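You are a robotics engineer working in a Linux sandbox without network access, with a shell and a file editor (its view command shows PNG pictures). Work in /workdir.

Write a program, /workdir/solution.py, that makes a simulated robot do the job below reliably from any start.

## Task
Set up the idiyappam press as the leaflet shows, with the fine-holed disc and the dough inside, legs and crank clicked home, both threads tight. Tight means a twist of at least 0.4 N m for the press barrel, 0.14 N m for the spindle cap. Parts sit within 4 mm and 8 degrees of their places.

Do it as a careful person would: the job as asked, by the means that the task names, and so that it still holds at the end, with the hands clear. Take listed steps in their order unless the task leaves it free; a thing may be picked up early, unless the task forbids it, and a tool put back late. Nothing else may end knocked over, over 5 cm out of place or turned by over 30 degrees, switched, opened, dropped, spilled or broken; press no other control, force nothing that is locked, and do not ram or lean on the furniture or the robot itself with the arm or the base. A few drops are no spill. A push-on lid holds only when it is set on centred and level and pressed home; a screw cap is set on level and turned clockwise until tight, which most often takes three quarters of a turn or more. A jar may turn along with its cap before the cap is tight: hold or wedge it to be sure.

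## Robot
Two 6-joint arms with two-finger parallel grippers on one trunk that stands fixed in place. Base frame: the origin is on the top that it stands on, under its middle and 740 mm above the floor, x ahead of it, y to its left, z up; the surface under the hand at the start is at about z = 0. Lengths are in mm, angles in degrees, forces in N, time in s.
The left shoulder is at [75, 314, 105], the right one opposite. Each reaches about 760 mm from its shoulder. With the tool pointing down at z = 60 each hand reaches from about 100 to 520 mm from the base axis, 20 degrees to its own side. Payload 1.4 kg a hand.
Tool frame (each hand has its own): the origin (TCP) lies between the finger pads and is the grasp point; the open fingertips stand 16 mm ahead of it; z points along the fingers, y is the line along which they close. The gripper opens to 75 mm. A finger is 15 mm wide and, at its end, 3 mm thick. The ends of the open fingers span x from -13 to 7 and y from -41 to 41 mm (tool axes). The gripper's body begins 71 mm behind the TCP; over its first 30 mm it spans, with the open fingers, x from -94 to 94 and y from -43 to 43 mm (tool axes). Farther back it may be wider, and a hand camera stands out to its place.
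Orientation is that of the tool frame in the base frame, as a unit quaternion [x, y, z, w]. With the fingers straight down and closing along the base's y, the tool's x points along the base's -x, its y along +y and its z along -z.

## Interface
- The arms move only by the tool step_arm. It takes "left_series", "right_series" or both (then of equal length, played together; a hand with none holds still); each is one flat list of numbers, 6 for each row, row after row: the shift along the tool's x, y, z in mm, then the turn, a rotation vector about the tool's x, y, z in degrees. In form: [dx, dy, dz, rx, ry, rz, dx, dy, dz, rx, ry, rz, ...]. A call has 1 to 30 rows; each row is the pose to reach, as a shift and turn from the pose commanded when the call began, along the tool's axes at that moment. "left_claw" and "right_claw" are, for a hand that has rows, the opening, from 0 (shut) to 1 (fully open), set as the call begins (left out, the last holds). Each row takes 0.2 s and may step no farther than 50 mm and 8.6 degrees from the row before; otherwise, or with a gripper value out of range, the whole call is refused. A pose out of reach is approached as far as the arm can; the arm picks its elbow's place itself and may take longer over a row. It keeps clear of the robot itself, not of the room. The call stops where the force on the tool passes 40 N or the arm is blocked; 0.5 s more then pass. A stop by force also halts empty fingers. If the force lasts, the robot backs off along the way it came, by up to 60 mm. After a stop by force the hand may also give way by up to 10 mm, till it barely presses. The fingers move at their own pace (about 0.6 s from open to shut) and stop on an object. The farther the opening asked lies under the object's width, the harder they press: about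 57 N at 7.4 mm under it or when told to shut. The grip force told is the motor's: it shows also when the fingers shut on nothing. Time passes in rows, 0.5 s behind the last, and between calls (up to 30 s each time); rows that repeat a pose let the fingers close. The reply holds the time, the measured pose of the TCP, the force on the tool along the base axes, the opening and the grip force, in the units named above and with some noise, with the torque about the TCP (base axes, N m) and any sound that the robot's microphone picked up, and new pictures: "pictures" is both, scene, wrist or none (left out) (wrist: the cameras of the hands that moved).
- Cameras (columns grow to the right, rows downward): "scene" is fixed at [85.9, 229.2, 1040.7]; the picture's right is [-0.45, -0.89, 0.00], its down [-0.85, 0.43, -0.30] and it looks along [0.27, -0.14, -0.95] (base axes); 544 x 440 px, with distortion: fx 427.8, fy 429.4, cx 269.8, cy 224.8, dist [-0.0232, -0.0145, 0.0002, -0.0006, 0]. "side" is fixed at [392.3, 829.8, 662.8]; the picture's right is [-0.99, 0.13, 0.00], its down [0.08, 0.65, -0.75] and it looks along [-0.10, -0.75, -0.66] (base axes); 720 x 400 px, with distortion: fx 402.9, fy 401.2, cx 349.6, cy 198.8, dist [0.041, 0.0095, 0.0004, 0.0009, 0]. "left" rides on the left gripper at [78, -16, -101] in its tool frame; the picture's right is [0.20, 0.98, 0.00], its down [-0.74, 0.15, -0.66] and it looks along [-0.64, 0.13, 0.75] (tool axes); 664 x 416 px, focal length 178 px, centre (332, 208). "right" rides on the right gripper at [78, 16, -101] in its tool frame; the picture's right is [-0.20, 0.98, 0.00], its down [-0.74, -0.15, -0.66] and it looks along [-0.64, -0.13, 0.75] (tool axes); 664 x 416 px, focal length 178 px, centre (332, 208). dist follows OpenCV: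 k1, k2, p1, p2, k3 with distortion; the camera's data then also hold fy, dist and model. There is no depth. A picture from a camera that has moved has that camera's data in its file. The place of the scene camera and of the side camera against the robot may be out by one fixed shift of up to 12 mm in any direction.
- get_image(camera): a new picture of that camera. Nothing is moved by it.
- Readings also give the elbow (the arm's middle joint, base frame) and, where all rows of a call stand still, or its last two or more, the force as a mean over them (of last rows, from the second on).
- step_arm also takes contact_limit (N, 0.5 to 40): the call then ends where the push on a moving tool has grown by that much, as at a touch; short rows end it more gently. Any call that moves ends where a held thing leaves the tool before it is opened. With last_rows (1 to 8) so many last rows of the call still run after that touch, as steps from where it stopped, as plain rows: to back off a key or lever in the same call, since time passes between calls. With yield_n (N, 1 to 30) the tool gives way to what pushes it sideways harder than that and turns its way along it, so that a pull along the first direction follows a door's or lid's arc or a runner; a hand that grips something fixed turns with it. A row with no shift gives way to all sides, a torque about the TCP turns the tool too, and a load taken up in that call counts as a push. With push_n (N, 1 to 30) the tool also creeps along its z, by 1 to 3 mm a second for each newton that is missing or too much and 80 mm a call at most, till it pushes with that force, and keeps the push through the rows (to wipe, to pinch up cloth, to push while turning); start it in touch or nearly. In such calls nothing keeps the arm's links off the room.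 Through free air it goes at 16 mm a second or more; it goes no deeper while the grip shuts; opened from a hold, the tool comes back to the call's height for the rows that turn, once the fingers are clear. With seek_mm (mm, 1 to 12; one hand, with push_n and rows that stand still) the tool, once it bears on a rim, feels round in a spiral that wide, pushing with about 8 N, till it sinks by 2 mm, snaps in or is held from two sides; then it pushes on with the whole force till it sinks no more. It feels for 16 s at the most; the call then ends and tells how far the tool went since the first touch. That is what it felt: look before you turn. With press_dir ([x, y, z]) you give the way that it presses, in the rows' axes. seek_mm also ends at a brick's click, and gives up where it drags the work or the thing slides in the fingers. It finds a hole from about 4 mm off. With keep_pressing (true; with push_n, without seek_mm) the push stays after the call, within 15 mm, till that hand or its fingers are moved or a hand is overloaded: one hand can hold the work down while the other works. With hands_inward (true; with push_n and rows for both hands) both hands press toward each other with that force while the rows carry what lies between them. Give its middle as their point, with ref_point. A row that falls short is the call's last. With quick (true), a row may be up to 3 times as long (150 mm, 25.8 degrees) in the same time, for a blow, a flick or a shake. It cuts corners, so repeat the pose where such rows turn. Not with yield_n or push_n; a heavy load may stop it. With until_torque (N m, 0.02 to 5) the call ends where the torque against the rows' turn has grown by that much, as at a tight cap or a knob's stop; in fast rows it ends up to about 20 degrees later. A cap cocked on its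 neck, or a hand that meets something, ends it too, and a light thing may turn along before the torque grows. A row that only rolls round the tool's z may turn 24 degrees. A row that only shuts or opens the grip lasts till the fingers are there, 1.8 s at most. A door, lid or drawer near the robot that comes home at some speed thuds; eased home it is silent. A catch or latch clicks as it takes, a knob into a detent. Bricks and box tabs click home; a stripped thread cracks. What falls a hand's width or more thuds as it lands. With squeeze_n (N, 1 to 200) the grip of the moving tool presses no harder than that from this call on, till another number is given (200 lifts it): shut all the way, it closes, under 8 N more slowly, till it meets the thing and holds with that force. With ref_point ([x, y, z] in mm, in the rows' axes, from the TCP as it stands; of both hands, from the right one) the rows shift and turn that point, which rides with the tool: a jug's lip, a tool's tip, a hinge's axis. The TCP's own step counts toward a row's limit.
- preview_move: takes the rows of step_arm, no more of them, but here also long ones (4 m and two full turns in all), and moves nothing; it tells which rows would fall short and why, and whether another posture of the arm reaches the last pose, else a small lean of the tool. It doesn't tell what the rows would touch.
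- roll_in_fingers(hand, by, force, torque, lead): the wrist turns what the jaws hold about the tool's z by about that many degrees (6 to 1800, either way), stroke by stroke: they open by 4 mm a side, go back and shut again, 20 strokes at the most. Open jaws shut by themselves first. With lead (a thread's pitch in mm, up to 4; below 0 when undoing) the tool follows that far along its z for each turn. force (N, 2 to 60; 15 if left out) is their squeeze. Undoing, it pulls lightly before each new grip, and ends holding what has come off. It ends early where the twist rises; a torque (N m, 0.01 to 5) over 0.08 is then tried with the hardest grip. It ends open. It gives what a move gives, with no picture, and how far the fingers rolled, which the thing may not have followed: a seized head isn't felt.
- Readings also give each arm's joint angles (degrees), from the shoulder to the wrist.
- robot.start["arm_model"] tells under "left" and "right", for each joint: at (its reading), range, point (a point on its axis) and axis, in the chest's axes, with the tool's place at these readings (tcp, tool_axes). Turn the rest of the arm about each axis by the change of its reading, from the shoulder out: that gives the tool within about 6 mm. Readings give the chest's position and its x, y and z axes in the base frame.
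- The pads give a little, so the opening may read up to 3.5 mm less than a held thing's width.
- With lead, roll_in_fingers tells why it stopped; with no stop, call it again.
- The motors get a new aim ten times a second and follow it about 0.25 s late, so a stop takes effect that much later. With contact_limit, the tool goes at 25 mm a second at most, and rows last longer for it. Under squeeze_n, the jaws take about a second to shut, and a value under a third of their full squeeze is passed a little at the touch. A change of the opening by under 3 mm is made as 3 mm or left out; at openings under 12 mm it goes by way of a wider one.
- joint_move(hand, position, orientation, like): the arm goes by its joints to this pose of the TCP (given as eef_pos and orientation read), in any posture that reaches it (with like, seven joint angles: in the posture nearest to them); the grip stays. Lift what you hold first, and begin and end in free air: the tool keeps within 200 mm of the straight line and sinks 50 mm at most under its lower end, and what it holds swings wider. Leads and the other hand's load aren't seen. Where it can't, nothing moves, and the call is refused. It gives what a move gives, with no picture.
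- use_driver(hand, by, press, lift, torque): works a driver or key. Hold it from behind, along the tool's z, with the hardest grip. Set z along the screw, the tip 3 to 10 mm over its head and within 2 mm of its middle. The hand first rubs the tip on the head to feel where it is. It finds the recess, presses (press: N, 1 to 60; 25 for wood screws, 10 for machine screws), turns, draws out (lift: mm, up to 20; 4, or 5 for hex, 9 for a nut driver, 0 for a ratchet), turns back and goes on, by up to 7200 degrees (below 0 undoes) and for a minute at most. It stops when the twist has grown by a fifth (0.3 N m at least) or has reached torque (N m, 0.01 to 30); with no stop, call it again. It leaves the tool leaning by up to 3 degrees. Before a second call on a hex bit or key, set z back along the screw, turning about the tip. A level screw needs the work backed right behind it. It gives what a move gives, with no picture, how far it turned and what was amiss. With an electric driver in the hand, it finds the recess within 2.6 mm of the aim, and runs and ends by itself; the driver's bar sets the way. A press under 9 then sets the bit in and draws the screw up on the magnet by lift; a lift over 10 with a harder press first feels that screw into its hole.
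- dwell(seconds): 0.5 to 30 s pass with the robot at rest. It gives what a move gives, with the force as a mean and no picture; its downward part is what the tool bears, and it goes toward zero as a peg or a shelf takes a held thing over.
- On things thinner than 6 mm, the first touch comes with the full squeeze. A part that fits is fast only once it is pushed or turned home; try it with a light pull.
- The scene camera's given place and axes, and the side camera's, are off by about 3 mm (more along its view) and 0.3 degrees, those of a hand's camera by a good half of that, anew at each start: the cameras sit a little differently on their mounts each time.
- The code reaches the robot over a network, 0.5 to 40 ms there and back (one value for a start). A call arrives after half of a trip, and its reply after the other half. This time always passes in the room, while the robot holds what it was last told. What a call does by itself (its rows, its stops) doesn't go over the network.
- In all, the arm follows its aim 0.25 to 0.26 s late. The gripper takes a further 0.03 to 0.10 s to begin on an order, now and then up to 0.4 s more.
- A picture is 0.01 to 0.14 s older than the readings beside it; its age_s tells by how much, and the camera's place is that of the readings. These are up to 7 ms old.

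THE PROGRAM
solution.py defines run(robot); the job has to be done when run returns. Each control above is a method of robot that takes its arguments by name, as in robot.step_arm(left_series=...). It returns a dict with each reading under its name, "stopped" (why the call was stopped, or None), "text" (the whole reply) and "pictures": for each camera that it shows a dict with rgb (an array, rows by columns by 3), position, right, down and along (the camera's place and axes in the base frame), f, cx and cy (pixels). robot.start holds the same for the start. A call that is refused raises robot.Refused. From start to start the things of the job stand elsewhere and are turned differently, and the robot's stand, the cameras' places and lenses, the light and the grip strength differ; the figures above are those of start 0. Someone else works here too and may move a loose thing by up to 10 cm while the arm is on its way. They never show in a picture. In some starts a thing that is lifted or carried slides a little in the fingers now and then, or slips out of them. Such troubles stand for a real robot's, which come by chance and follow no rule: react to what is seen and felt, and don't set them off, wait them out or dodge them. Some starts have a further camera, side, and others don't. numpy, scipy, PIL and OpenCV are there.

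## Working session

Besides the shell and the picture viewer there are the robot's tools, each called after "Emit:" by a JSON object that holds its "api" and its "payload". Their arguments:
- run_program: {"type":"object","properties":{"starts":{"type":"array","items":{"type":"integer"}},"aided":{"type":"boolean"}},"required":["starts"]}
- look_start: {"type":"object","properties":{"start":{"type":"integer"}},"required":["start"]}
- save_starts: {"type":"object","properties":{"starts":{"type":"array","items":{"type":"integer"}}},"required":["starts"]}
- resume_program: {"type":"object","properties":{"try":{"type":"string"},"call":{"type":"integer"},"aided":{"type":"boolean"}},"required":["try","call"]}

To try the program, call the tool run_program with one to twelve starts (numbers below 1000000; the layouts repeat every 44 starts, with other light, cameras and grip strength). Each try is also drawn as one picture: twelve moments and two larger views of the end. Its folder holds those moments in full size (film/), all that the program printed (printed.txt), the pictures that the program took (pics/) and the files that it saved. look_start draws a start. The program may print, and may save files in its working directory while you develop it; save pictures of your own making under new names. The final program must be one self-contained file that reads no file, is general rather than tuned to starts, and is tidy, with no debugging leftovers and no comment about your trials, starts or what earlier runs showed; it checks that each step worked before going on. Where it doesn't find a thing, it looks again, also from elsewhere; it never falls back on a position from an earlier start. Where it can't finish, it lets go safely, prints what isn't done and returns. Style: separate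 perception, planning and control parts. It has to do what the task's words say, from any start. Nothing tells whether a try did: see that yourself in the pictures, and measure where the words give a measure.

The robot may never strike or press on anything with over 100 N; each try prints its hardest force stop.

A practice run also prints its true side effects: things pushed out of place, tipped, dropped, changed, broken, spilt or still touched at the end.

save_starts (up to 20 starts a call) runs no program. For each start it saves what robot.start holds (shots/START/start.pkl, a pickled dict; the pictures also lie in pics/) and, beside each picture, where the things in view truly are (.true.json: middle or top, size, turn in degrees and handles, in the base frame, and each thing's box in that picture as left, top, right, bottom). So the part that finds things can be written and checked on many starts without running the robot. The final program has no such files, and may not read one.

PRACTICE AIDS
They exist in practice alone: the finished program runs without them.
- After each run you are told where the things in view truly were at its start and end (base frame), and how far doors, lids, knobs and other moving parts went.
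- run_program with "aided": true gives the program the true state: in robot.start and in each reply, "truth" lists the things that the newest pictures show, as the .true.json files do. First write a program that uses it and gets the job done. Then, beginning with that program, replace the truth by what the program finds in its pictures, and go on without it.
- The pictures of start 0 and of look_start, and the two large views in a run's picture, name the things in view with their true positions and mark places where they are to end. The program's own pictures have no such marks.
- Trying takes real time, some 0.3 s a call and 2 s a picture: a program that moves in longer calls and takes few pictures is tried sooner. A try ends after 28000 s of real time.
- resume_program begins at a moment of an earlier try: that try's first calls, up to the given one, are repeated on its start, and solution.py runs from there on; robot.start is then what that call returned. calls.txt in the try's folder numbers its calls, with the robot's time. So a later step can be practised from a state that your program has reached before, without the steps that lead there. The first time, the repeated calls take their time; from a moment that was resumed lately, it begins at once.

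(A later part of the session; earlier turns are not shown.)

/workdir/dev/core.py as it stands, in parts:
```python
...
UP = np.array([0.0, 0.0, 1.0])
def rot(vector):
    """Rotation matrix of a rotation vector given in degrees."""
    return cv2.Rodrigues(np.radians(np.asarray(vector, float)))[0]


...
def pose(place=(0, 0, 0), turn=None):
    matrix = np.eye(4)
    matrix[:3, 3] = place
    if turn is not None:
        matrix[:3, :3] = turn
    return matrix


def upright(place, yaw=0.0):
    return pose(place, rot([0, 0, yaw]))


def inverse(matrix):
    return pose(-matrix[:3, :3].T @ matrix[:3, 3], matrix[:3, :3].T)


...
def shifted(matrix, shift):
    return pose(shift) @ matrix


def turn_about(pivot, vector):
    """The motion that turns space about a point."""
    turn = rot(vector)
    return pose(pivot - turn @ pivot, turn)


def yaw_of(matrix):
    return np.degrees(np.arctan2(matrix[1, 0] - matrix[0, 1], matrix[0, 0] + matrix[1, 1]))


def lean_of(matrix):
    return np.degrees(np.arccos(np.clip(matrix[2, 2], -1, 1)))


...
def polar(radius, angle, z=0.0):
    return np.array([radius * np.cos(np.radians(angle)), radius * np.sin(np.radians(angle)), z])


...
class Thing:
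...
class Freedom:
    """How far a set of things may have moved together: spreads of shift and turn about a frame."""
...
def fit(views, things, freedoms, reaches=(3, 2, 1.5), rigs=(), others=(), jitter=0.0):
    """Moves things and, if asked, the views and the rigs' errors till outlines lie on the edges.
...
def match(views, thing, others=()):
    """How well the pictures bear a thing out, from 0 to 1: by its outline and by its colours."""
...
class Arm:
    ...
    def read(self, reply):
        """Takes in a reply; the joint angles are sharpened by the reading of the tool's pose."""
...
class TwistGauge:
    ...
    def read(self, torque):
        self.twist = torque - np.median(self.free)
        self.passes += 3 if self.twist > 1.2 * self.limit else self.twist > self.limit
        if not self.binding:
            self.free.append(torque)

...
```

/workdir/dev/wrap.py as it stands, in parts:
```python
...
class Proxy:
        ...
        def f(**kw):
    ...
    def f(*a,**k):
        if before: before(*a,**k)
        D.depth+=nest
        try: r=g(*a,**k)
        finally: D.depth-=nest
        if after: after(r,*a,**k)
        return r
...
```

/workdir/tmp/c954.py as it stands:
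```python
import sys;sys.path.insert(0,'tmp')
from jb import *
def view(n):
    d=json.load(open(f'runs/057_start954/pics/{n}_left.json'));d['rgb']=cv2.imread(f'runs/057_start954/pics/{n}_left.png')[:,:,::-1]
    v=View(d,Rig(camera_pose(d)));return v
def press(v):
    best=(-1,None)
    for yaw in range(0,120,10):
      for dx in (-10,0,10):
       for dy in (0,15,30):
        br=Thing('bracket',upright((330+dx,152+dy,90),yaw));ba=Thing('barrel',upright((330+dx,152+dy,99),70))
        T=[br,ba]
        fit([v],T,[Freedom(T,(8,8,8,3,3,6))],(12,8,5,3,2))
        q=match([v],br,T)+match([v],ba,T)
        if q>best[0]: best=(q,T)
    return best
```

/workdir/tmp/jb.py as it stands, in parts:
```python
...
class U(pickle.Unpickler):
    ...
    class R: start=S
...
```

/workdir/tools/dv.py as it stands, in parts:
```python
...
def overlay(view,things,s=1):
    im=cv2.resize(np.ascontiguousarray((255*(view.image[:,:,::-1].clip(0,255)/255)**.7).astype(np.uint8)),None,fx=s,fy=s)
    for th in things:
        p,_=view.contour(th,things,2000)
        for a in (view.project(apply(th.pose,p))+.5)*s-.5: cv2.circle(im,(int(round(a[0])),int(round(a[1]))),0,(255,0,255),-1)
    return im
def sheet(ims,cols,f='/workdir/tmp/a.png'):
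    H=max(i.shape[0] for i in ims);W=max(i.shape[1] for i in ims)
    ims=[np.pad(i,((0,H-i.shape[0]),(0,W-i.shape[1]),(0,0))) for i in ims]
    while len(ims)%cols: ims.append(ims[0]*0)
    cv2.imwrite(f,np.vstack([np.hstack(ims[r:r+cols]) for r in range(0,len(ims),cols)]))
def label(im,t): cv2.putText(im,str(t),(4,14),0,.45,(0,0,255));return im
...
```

View /workdir/tmp/a.png

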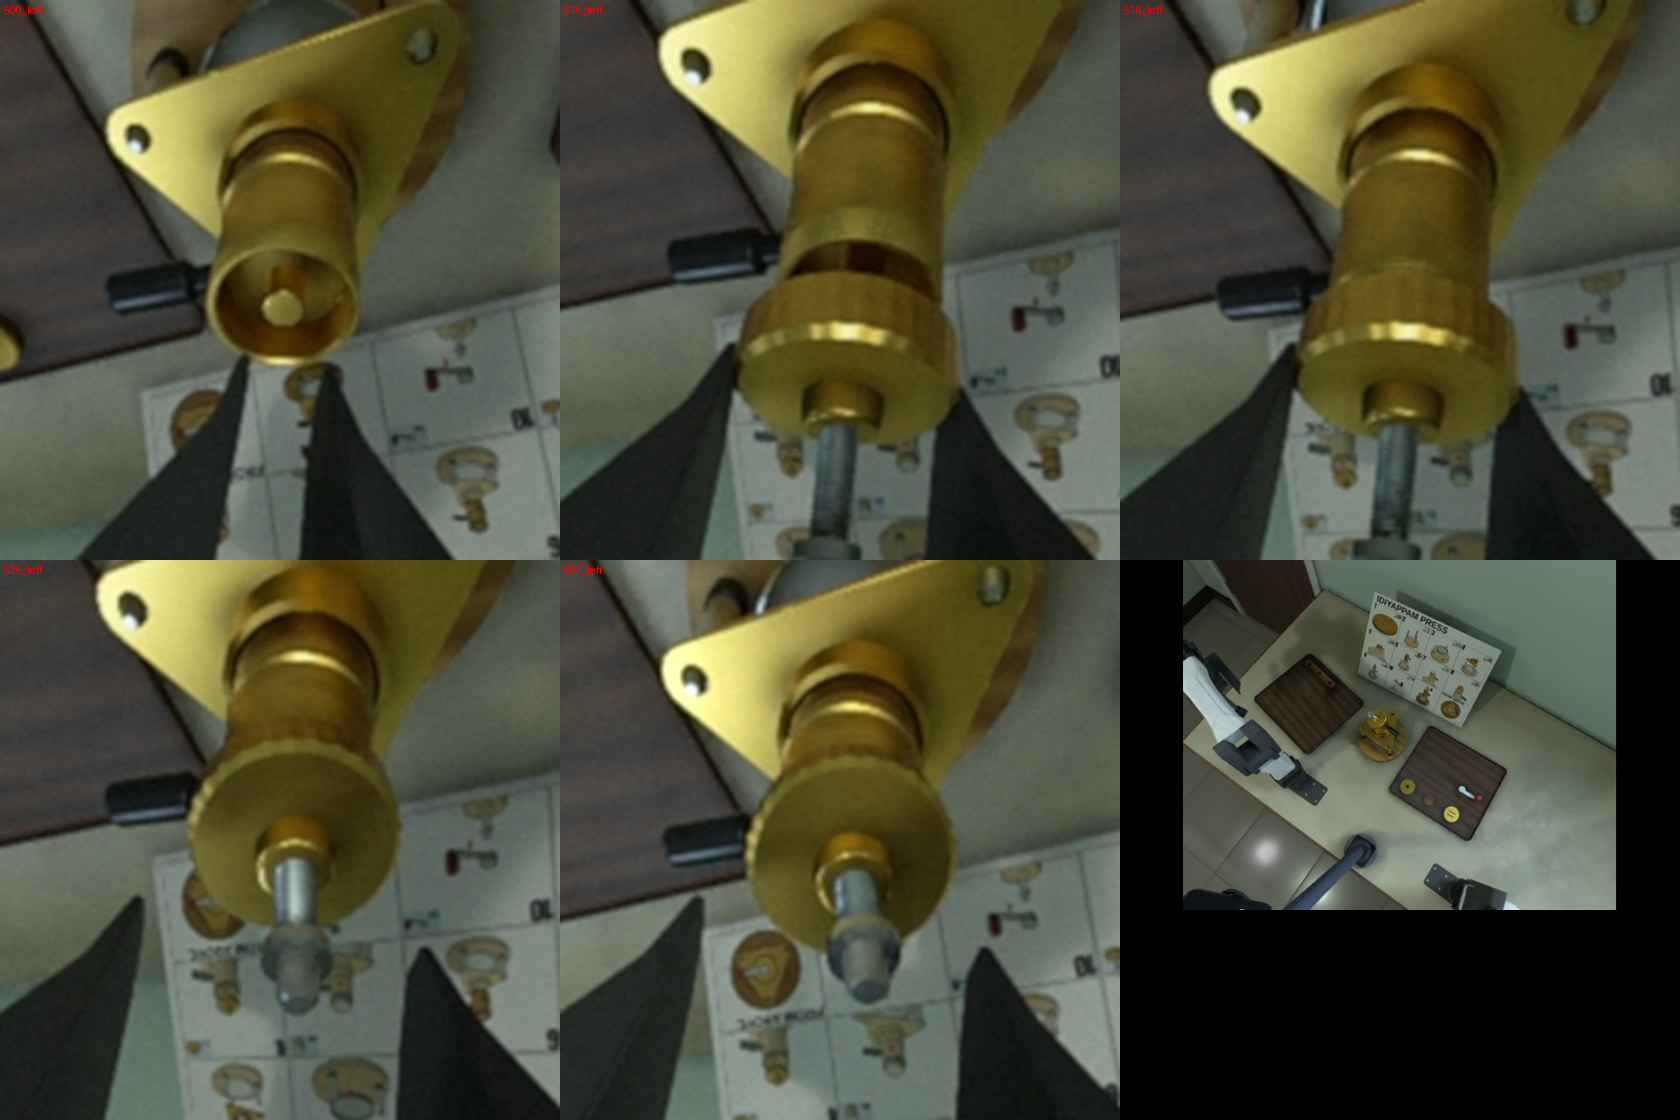

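```bash
cd /workdir; export OMP_NUM_THREADS=1; sed -i 's/v=View(d,Rig(camera_pose(d)));return v/v=View(d,Rig(camera_pose(d)));v.rig.table_tints=np.median(tints(v.image[100:130,400:440]).reshape(-1,3),0);return v/' tmp/c954.py
cat > tmp/c954b.py <<'E'
import sys;sys.path.insert(0,'tmp')
from c954 import *
ims=[];R={}
for n in (500,515,518,525,562):
    v=view(n);q,T=press(v);br,ba=T
    fit([v],[ba],[Freedom([ba],(0,0,0,0,0,10),ba.pose)],(8,5,3),others=T)
    fit([v],T,[Freedom(T,(8,8,8,3,3,6))],(3,2,1.5))
    out=f'{n} {q:.2f} {ba.place} lean {lean_of(ba.pose):.1f} yaw {yaw_of(br.pose):.0f}'
    if n>500:
        best=(-1,None)
        for h in ((194,184) if n<520 else (175,)):
          for dx in (-6,0,6):
            for lean in ([0] if n<520 else [0,-10,-20,-30]):
                c=Thing('cap',ba.pose@pose((0,0,h-99)));c.pose=shifted(turn_about(c.place,polar(lean,70))@c.pose,polar(dx,-20))
                fit([v],[c],[Freedom([c],(5,5,5,8,8,0))],(8,5,3,2,1.5),others=T)
                m=match([v],c,T)
                if m>best[0]: best=(m,c)
        c=best[1];rel=inverse(ba.pose)@c.pose;Rz=rot([0,0,yaw_of(ba.pose)+20])
        out+=f' cap {best[0]:.2f} rel(fwd,left,z) {Rz@rel[:3,3]+99*UP} axis {np.degrees(Rz@rel[:3,2])[:2]}'
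        T=T+[c]
    R[n]=T
    print(out);ims.append(label(overlay(v,T,3)[150:750,696:1296].copy(),n))
pickle.dump({n:[(t.kind,t.pose) for t in T] for n,T in R.items()},open('tmp/c954.pkl','wb'))
sheet(ims,3)
E
time python tmp/c954b.py
```

```text
500 0.59 [330.04 141.38 110.99] lean 3.1 yaw 35
515 0.41 [338.95 146.41 102.3 ] lean 3.2 yaw 32 cap 0.43 rel(fwd,left,z) [ -3.09  -0.59 198.08] axis [1.   4.48]
518 0.46 [329.45 142.75  97.45] lean 0.9 yaw 44 cap 0.61 rel(fwd,left,z) [ -2.45   2.98 197.42] axis [-5.02  1.41]
525 0.36 [328.48 145.88 105.91] lean 4.0 yaw 38 cap 0.35 rel(fwd,left,z) [  6.36  -1.9  177.89] axis [-21.1    2.29]
562 0.36 [335.62 147.6  103.13] lean 7.4 yaw 20 cap 0.23 rel(fwd,left,z) [ -4.7    7.65 171.47] axis [ 3.88 -6.46]
real	0m28.841s
user	0m28.770s
sys	0m0.064s
```

View /workdir/tmp/a.png

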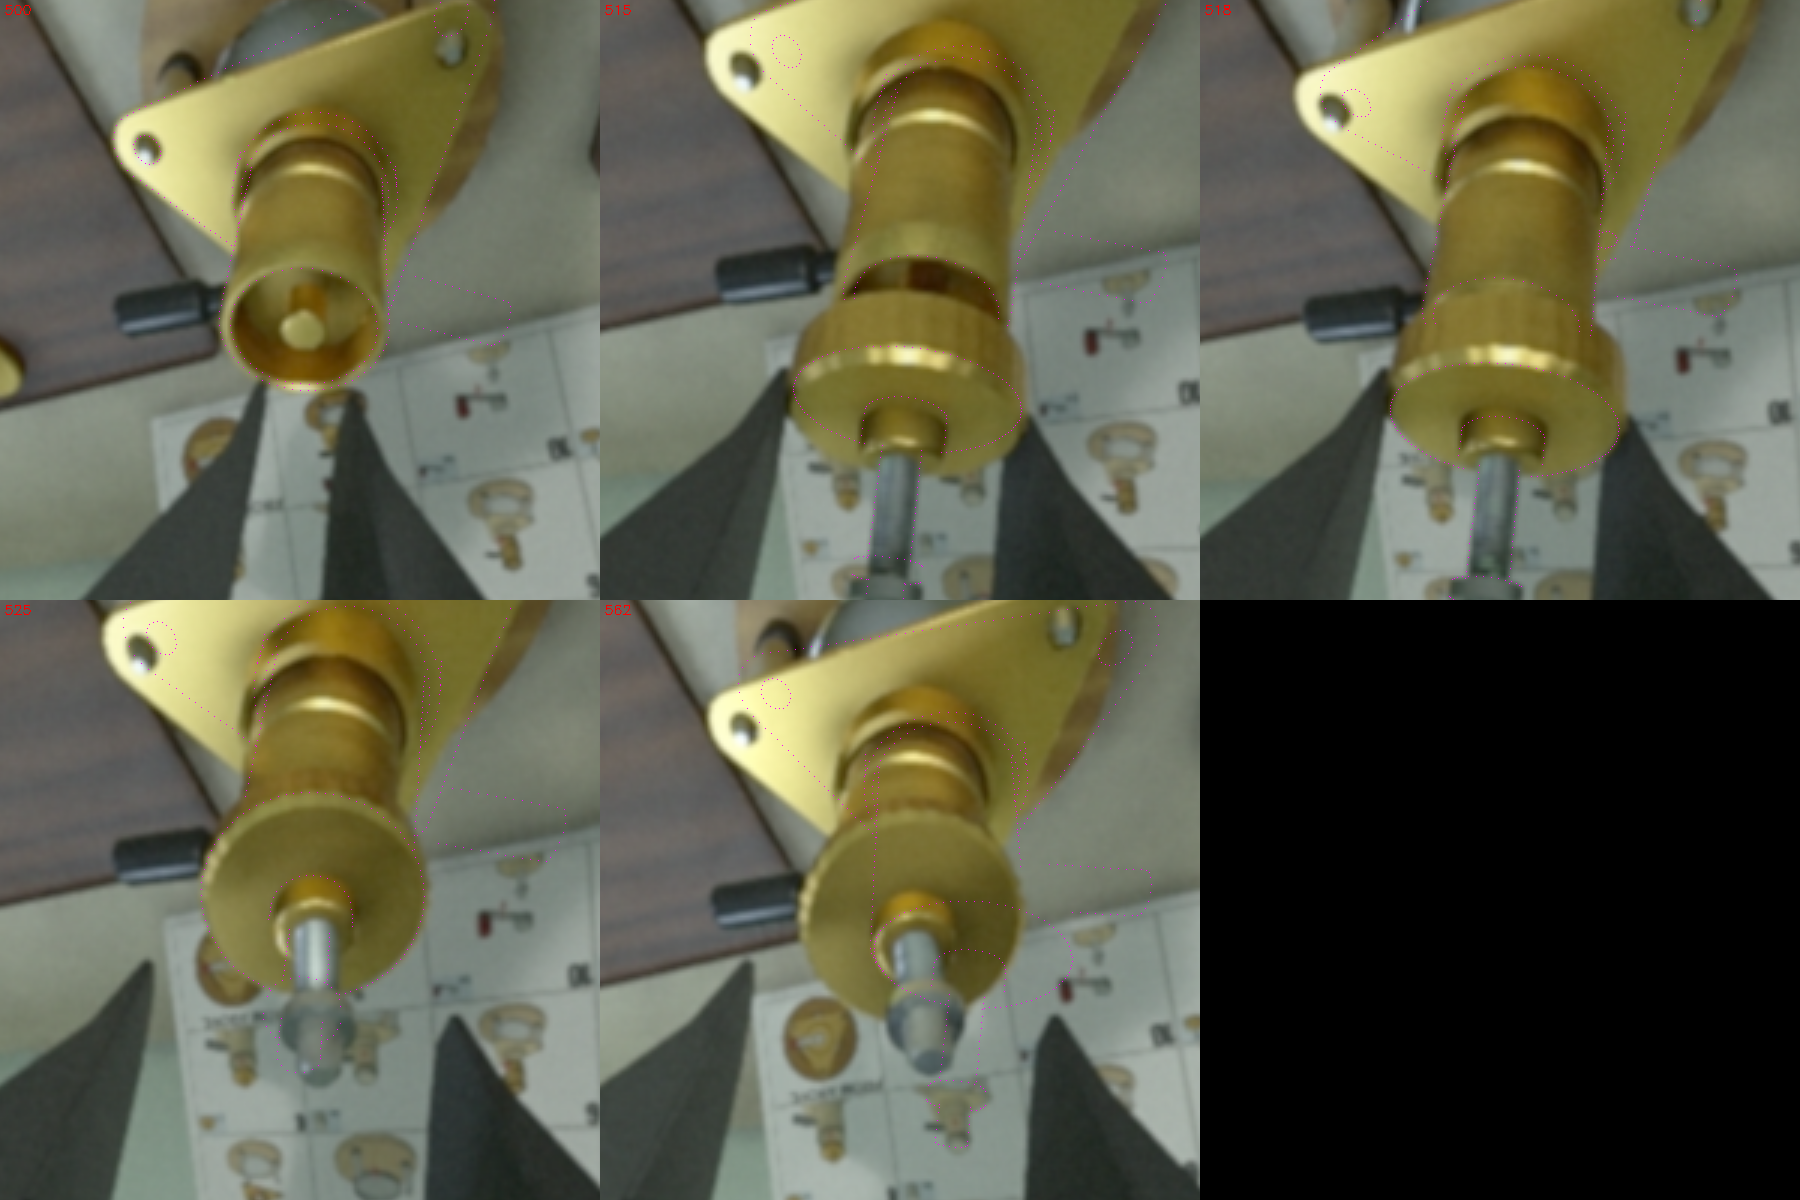

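```bash
cd /workdir; export OMP_NUM_THREADS=1; python - <<'E'
s=open('tmp/c954b.py').read()
s=s.replace("v=view(n);q,T=press(v);br,ba=T","""v=view(n)
    if n==500:
        q,T=press(v);T[1].pose=T[0].pose@upright((0,0,9),70-yaw_of(T[0].pose))
    else: T=[Thing(t.kind,t.pose.copy()) for t in R[500]]
    br,ba=T
    for _ in range(2): fit([v],T,[Freedom(T,(8,8,8,3,3,6))],(8,5,3,2,1.5))
    q=match([v],br,T)""")
open('tmp/c954b.py','w').write(s)
E
python tmp/c954b.py
```

```text
500 0.64 [335.16 138.67 109.05] lean 5.6 yaw 30
515 0.61 [335.4  138.21 111.2 ] lean 6.1 yaw 30 cap 0.59 rel(fwd,left,z) [  1.28  -1.34 196.37] axis [-0.12 -0.82]
518 0.63 [334.   139.53 112.77] lean 4.8 yaw 30 cap 0.64 rel(fwd,left,z) [ -7.37   1.49 184.6 ] axis [-1.86 -0.69]
525 0.59 [334.47 138.65 113.25] lean 4.9 yaw 30 cap 0.34 rel(fwd,left,z) [  0.59   0.89 170.39] axis [-24.06   1.27]
562 0.45 [332.94 137.34 112.74] lean 4.2 yaw 31 cap 0.24 rel(fwd,left,z) [ -4.59   2.3  174.93] axis [ 5.22 -2.96]
```

View /workdir/tmp/a.png

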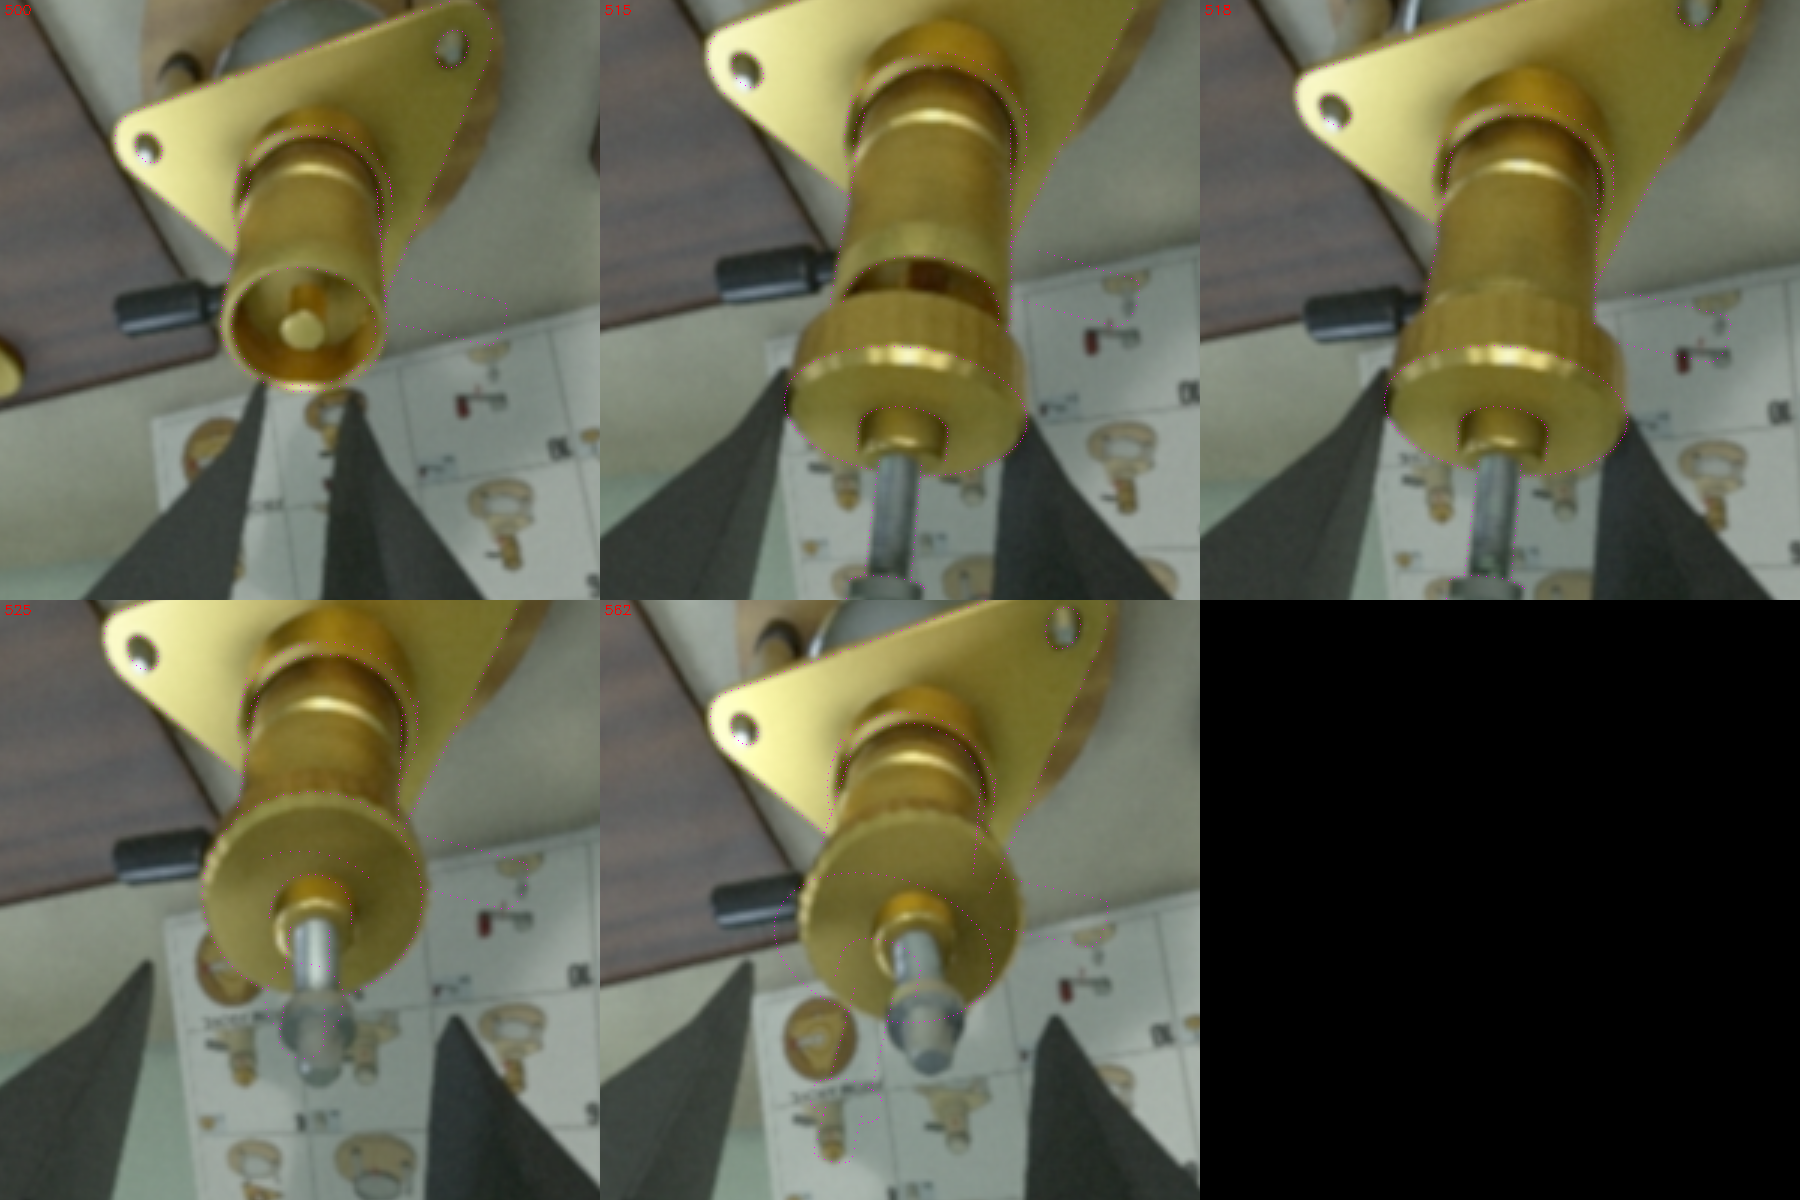

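```bash
cd /workdir; export OMP_NUM_THREADS=1; python - <<'E'
import cv2,numpy as np,glob
fs=[f for f in sorted(glob.glob('runs/057_start954/pics/5[3-5]*.png'))]
ims=[cv2.putText(cv2.resize(cv2.imread(f),(443,277)),f.split('/')[-1],(4,14),0,.5,(0,0,255)) for f in fs][:12]
cv2.imwrite('tmp/a.png',np.vstack([np.hstack(ims[i:i+4]) for i in range(0,12,4)]))
E
cat dev/wrap.py; cat dev/drop.py
```

```text
# ---------------- development wrapper (never part of the final file) ----------------
import os, pickle, time, traceback, sys, json
np.set_printoptions(precision=1, suppress=True, linewidth=220)
NAMES={'round press board':'board','noodle dish':'dish','three-cornered bracket':'bracket','rice dough roll':'dough','brass piston':'piston','press leg':'leg','press barrel':'barrel','spindle cap':'cap','press crank':'crank','dark tray':'tray','fine-holed disc':'disc','slotted disc':'disc','star-holed disc':'disc'}
class D: n=0;truth=[];job=None;depth=0;clock=0;views=0;rec=None
def say(*a):
    with open('out.txt','a') as f: print(f'{D.n:4d}','  '*D.depth,*[round(float(x),2) if isinstance(x,(float,np.floating)) else x for x in a],file=f)
def true_place(t):
    k=NAMES[t['name']];P=upright([*t['centre'][:2],t['foot_top_z'][0]],t['yaw'])
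    return (P@pose([{'barrel':-21.5,'crank':-27}.get(k,0),-15.5*(k=='bracket'),0]))[:3,3]
def vs(th):
    c=[t for t in D.truth if NAMES.get(t['name'])==th.kind]
    if not c: return f'{th.kind}@{th.place}'
    t=min(c,key=lambda t:norm(true_place(t)-th.place))
    return f"{th.kind}@{th.place} err{th.place-true_place(t)} yaw{wrap(yaw_of(th.pose)-t['yaw'],th.shape.period or 1e-3):.1f} tilt {lean_of(th.pose):.1f}/{t.get('tilt')}"
class Proxy:
    def __init__(s,robot): s._r=robot;s.start=robot.start;s.Refused=robot.Refused
    def __getattr__(s,name):
        def f(**kw):
            D.n+=1
            try: r=getattr(s._r,name)(**kw)
            except s.Refused as e: say('REFUSED',name,e);raise
            if r.get('truth') and name=='get_image': D.truth=r['truth']
            D.clock=r.get('clock',D.clock)
            ex=[l for l in r['text'].split('\n') if not l.startswith(('left_','right_','chest','clock')) and 'joints allow' not in l]
            if name!='get_image' and ex: say('>',ex)
            pickle.dump((D.n,name,kw,{k:v for k,v in r.items() if k not in('pictures','text')}),D.rec);D.rec.flush()
            return r
        return f
def hook(cls,name,before=None,after=None,nest=False):
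    g=getattr(cls,name) if cls else globals()[name]
    def f(*a,**k):
        if before: before(*a,**k)
        D.depth+=nest
        try: r=g(*a,**k)
        finally: D.depth-=nest
        if after: after(r,*a,**k)
        return r
    setattr(cls,name,f) if cls else globals().__setitem__(name,f)
def snap(f,extra=None):
    j=D.job;r=j.body.robot;j.body.robot=None
    pickle.dump((D.n,j,extra),open(f,'wb'));j.body.robot=r
def saved_view(v,arm):
    j=D.job;os.makedirs('views',exist_ok=True)
    things=[(t.kind,t.pose) for t in j.bench.things] if j.bench else []
    pickle.dump(dict(n=D.n,arm=arm.name,links=arm.links(),trim=arm.trim,gap=arm.gap,mount=arm.rig.mount,errors=arm.rig.errors,tints=arm.rig.table_tints,things=things,press=[t in j.bench.press for t in j.bench.things] if j.bench else [],held=(j.bench.things.index(arm.held),arm.taken) if arm.held else None,truth=D.truth,f=v.focal,c=v.centre,dist=v.dist),open(f'views/{D.n}.pkl','wb'))
hook(Arm,'view',after=saved_view)
hook(Arm,'approach',after=lambda r,a,T,p=TIP,*x,**k:say('approach z',apply(T,p)[2],'miss',apply(a.tool,p)-apply(T,p),rotvec(a.tool[:3,:3]@T[:3,:3].T),'F',a.force,'gap',a.gap))
hook(Arm,'press',after=lambda r,a,T,F,*x,**k:say('press',F,'hd',heading_of(T[-1]),'lag',wrap(heading_of(a.tool)-heading_of(T[-1])),'miss',apply(a.tool,TIP)-apply(T[-1],TIP),'z',(a.tool@a.grip)[2,3] if a.held else apply(a.tool,TIP)[2],'F',a.force,'M',a.torque[2],'gap',a.gap))
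hook(Arm,'set_fingers',after=lambda r,a,g,*x,**k:say('fingers',g,'->',a.gap))
hook(Job,'travel',after=lambda r,j,a,T,*x,**k:say('travel',a.name,apply(T,TIP),round(heading_of(T)),round(tilt_of(T)),'gap',a.gap))
hook(Bench,'sight',after=lambda r,b,v,S,*x:say('sight_press' if S[0].kind=='board' else 'sight_part',r,vs(S[0]),*(('|',vs(S[-1])) if len(S)>1 else ()),'trim',v.jitter*10))
hook(Bench,'sight_fitted',after=lambda r,b,v,p,*x:say('sight_fitted',r,vs(p),'off',p.place-b.seat_of(p)[:3,3]))
hook(None,'sight_held',after=lambda r,v,k,g,d:say('sight_held',r[0],(v.tool@r[1]-v.tool@g)[:3,3],rotvec(v.tool@r[1]@inverse(v.tool@g))))
def slide(r,j,a,*x):
    t=[t for t in D.truth if NAMES.get(t['name'])==a.held.kind];b=[t for t in D.truth if t['name']=='round press board']
    if not t or not b: return
    t=min(t,key=lambda t:norm(true_place(t)-a.held.place));off=j.bench.board.place-true_place(b[0]);P=a.tool@a.taken
    mid=np.array((0,0,47*(a.held.kind=='leg')));e=rot([0,0,heading_of(a.tool)]).T@(true_place(t)+off+mid-apply(P,mid))
    G=a.tool@a.grip;say('TRUE-taken',e,'tilt',t['tilt'],lean_of(P),'TRUE-grip',rot([0,0,heading_of(a.tool)]).T@(true_place(t)+off+mid-apply(G,mid)),lean_of(G))
    if norm(e)>(7 if a.held.kind=='dish' else 4.5): print('SLID?',D.n,a.held.kind,e,t['tilt'])
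hook(Job,'sight_both',after=slide)
hook(Job,'survey',after=lambda r,j:[say('found',vs(t)) for t in j.bench.things]+[say(a.name,a.rig.errors) for a in j.arms]+[say('cpu',time.process_time())])
def begin(j,kind):
    n=len(j.bench.press)-1+len(j.tight);say('=== STEP',n,kind,'clock',D.clock,'cpu',time.process_time())
    if not os.path.exists(f'step{n}.pkl'): snap(f'step{n}.pkl')
hook(Job,'fit_part',before=begin);hook(Job,'screw',before=begin)
hook(Job,'put_down',before=lambda j,a,e:say('PUT DOWN',e[:3,3],lean_of(e)))
def stock(j,c):
    D.before={id(t):t for t in j.bench.things};say('LOOK AGAIN',c)
def stocked(r,j,c):
    say('stock cpu',time.process_time(),'missing',{k:j.bench.missing(k) for k in KIT if j.bench.missing(k)})
    for t in j.bench.things:
        if id(t) not in D.before or t.kind=='board': say('NEW',vs(t))
    for t in D.truth:
        if t.get('tilt',0)>5 and t['name'] in NAMES: say('TIPPED',t['name'],t['centre'],t['tilt'],t['foot_top_z']);print('TIPPED',D.n,t['name'],t['centre'],t['tilt'])
hook(Job,'look_again',before=stock,after=stocked)
hook(Bench,'take_stock',before=lambda b,V,S:pickle.dump((b,V,D.truth,S),open(f'stock{D.n}.pkl','wb')))
_init=Setback.__init__
def _setback(s,*a): Exception.__init__(s,*a);say('!!! SETBACK',*a)
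Setback.__init__=_setback
_work=Job.work
def work(j):
    try: _work(j);say('END clock',D.clock,'cpu',time.process_time())
    except Exception: say(traceback.format_exc());snap('fail.pkl');raise
Job.work=work
_run,_Job=run,Job
def run(robot):
    D.rec=open('rec.pkl','wb');p=Proxy(robot)
    sys.modules['__main__'].__dict__.update({k:v for k,v in globals().items() if isinstance(v,type)})
    import types;m=types.ModuleType(Job.__module__);m.__dict__.update(globals());sys.modules[Job.__module__]=m
    init=Job.__init__
    def new(j,r):
        D.job=j
        if os.path.exists('/workdir/dev/resume.json') and 'scene' not in robot.start.get('pictures',{}):
            d,first=json.load(open('/workdir/dev/resume.json'))
            D.n,old,_=pickle.load(open(f'/workdir/runs/{d}/step{first}.pkl','rb'));j.__dict__.update(old.__dict__);j.body.robot=r
        else: init(j,r)
    Job.__init__=new
    try: _run(p)
    finally: Job.__init__=init
def routed(c,arm,space,hulls,a,b):
    w=[a,*c];m=min(space.clearance(arm.rig.chain(p+(q-p)*s)[2],hulls) for p,q in zip(w,w[1:]) for s in np.linspace(0,1,9))
    if m<4 and D.job.bench: say('TIGHT ROUTE',m,len(c))
hook(None,'route',after=routed)
# ---------------- practice only: drops parts on purpose to exercise the recovery ----------------
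_set_in=Job.set_in
def set_in(j,arm,yaw):
    if not hasattr(D,'drops'):
        D.rng=np.random.default_rng(int(abs(j.bench.board.place[1])*1000)%100000)
        D.drops=set(D.rng.choice(DROP_KINDS,DROP_COUNT,replace=False))
    kind=arm.held.kind
    if kind in D.drops:
        D.drops.remove(kind);how=HANDLING[kind]
        tool=j.aim_in(arm,yaw,how.entry+ABOVE_ENTRY)
        corners=route(arm,j.space(arm),hand_hulls(arm,arm.gap)+Thing(kind,arm.grip).hulls(),arm.aim,arm.aim_for(tool))
        aims=[arm.aim]
        for c in corners: aims+=arm.between(aims[-1],c,28)
        k=0 if D.rng.random()<DROP_EARLY else int(D.rng.uniform(.1,.75)*len(aims))
        if k: arm.play(aims[1:k+1])
        at=(arm.tool@arm.grip)[:3,3];say('DROP',kind,at);print('DROP',D.n,kind,at)
        arm.held=None
        arm.play((aims[k+1:k+4] if k else [])+[aims[min(k+3,len(aims)-1)] if k else arm.aim]*4,min(arm.gap+12,75))
        raise Stopped('dropped on purpose')
    return _set_in(j,arm,yaw)
Job.set_in=set_in
DROP_KINDS=['leg','leg','leg','dish','bracket','disc','barrel','dough','piston','cap','crank'];DROP_COUNT=2;DROP_EARLY=.25
```

View /workdir/tmp/a.png

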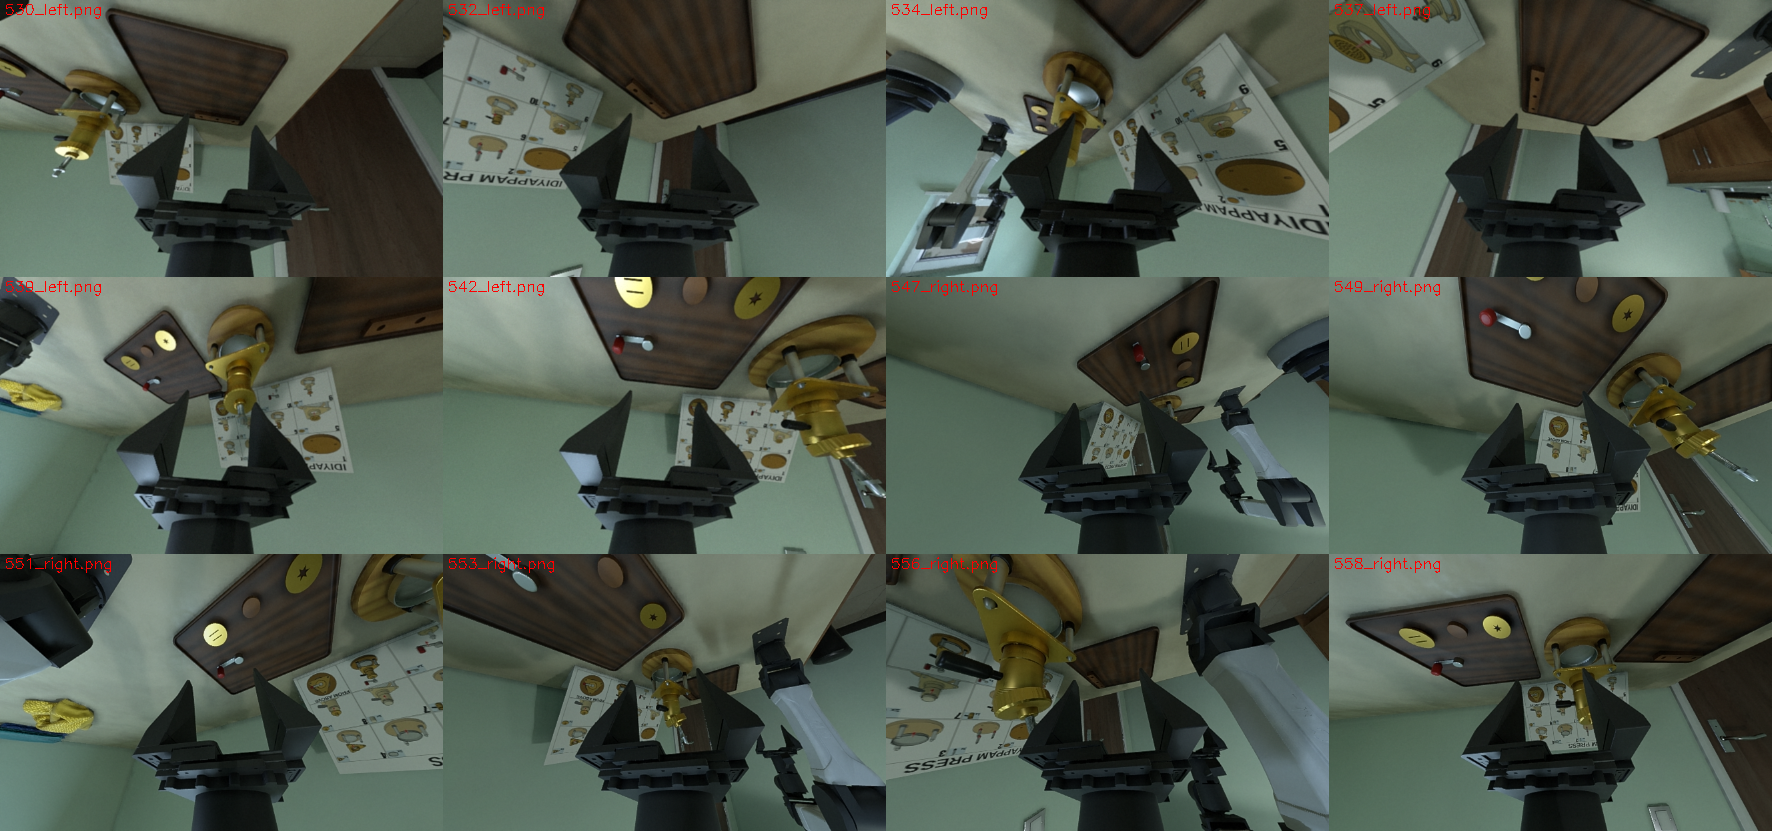

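```bash
cd /workdir; sed -n '/^class Space/,/^def route/p' src/s60_plan.py; cat tools/ed.py; cat tools/build.py; ls runs/056*/step*.pkl | head -14; cat dev/resume.json 2>/dev/null
```

```text
class Space:
    """What stands in the way of a hand: things, the robot's body, the table, the leaflet, the wall."""

    LEAFLET_SLOPE, WALL = 0.52, 160.0

    def __init__(self, things, leaflet, half_width=210.0, floor=0.0, misses=()):
        self.points = np.vstack([ROBOT_BODY] + [thing.skin() for thing in things])
        self.to_leaflet, self.half_width = inverse(leaflet), half_width
        self.floor, self.misses = floor, misses

    @classmethod
    def around(cls, bench, *left_out):
        return cls(bench.obstacles(*left_out), bench.leaflet.pose, misses=bench.misses)

    @classmethod
    def before(cls, leaflet):
        """As long as the table is unknown, the hands stay high and well in front of the leaflet."""
        return cls([], leaflet.pose @ pose((-30, 0, 0)), np.inf, floor=125)

    def plus(self, thing):
        space = copy.copy(self)
        space.points = np.vstack([self.points, thing.skin()])
        return space

    def missed(self, tool):
        """How often a grasp has failed in this pose; one in a like pose counts in part."""
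        return sum(max(0.0, 1 - norm(rotvec(tool @ inverse(miss))) / 30) for miss in self.misses
                   if norm(tool[:3, 3] - miss[:3, 3]) < 15)

    def pinched(self, tool, how):
        """Whether anything lies in the way of the fingers as they shut on a part."""
        x, y, z = abs(apply(inverse(tool), self.points)).T
        return ((x < 8) & (y > how.width / 2 + 1.5) & (y < how.opening / 2) & (z < 16)).any()

    def clearance(self, tool, hulls, above=-np.inf):
        """Least distance of hulls on the tool from what is in the way above a height."""
        points = self.points[(norm(self.points - tool[:3, 3]) < 230) & (self.points[:, 2] > above)]
        least = 100.0
        for hull, frame in hulls:
            frame = tool @ frame
            x, y, z = apply(self.to_leaflet @ frame, hull.corners).T
            beside = max(y.min(), -y.max()) - self.half_width
            least = min(least, max((self.LEAFLET_SLOPE * z - x).min() - 8, beside), self.WALL - x.max())
            if self.floor > above:
                least = min(least, z.min() - self.floor)
            near = points[norm(points - apply(frame, hull.centre)) < hull.radius + least]
            if len(near):
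                least = min(least, hull.distance(apply(inverse(frame), near)).min())
        return least


def hand_hulls(arm, gap):
    return gripper_hulls(gap) + [(CAMERA_STALKS[arm.sign], np.eye(4))]


LEEWAY = 32.0              # that a hand keeps from everything as it travels


def raised(arm, q, height, back):
    """Motor angles with the tip at a height at the least, and drawn back toward the arm's foot."""
    tool = arm.rig.chain(q)[2]
    point = apply(tool, TIP)
    point[2] = max(point[2], height)
    point -= polar(back, radial(arm, point))
    tilt = least_tilt(arm, [(point, heading_of(tool))], tilt_of(tool), 1.0)
    return None if tilt is None else arm.motors(tool_at(point, heading_of(tool), tilt))


def tucked(q):
    """Motor angles with the hand drawn in and held high, on the same side of the arm's foot."""
    return np.array([q[0], -25, -20, 80, 0, q[5]])


def detours(arm, start, end):
    """Ways through the joints, as their corners: straight, by way of greater heights, or tucked in."""
    ways = [[start, end]]
    for height, back in itertools.product(range(100, 380, 40), (0, 110)):
        first, last = raised(arm, start, height, 0), raised(arm, end, height, back)
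        options = [first], [last], [first, last], [first, tucked(start), tucked(end), last]
        ways += [[start, *vias, end] for vias in options if all(via is not None for via in vias)]
    return ways + [[start, tucked(start), tucked(end), end]]


def route(arm, space, hulls, start, end):
def sub(f,a,b,n=1):
    f='/workdir/'+f
    s=open(f).read();assert s.count(a)>=1,(f,a);open(f,'w').write(s.replace(a,b) if n==0 else s.replace(a,b,n))
def cut(f,a,b,new):
    """replace from the start of a to the start of b (b None: to the end)"""
    f='/workdir/'+f
    s=open(f).read();i=s.index(a);j=len(s) if b is None else s.index(b,i+1);open(f,'w').write(s[:i]+new+s[j:])
import glob,sys
src='\n\n'.join(open(f).read() for f in sorted(glob.glob('/workdir/src/s*.py')))
open('/workdir/dev/core.py','w').write(src)
if len(sys.argv)>1:
    extra='' if sys.argv[1]=='final' else ''.join('\n\n'+open(f).read() for f in sys.argv[1:])
    open('/workdir/solution.py','w').write(src+extra)
runs/056_start806/step0.pkl
runs/056_start806/step1.pkl
runs/056_start806/step10.pkl
runs/056_start806/step11.pkl
runs/056_start806/step12.pkl
runs/056_start806/step2.pkl
runs/056_start806/step3.pkl
runs/056_start806/step4.pkl
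runs/056_start806/step5.pkl
runs/056_start806/step6.pkl
runs/056_start806/step7.pkl
runs/056_start806/step8.pkl
runs/056_start806/step9.pkl
runs/056_start812/step0.pkl
```

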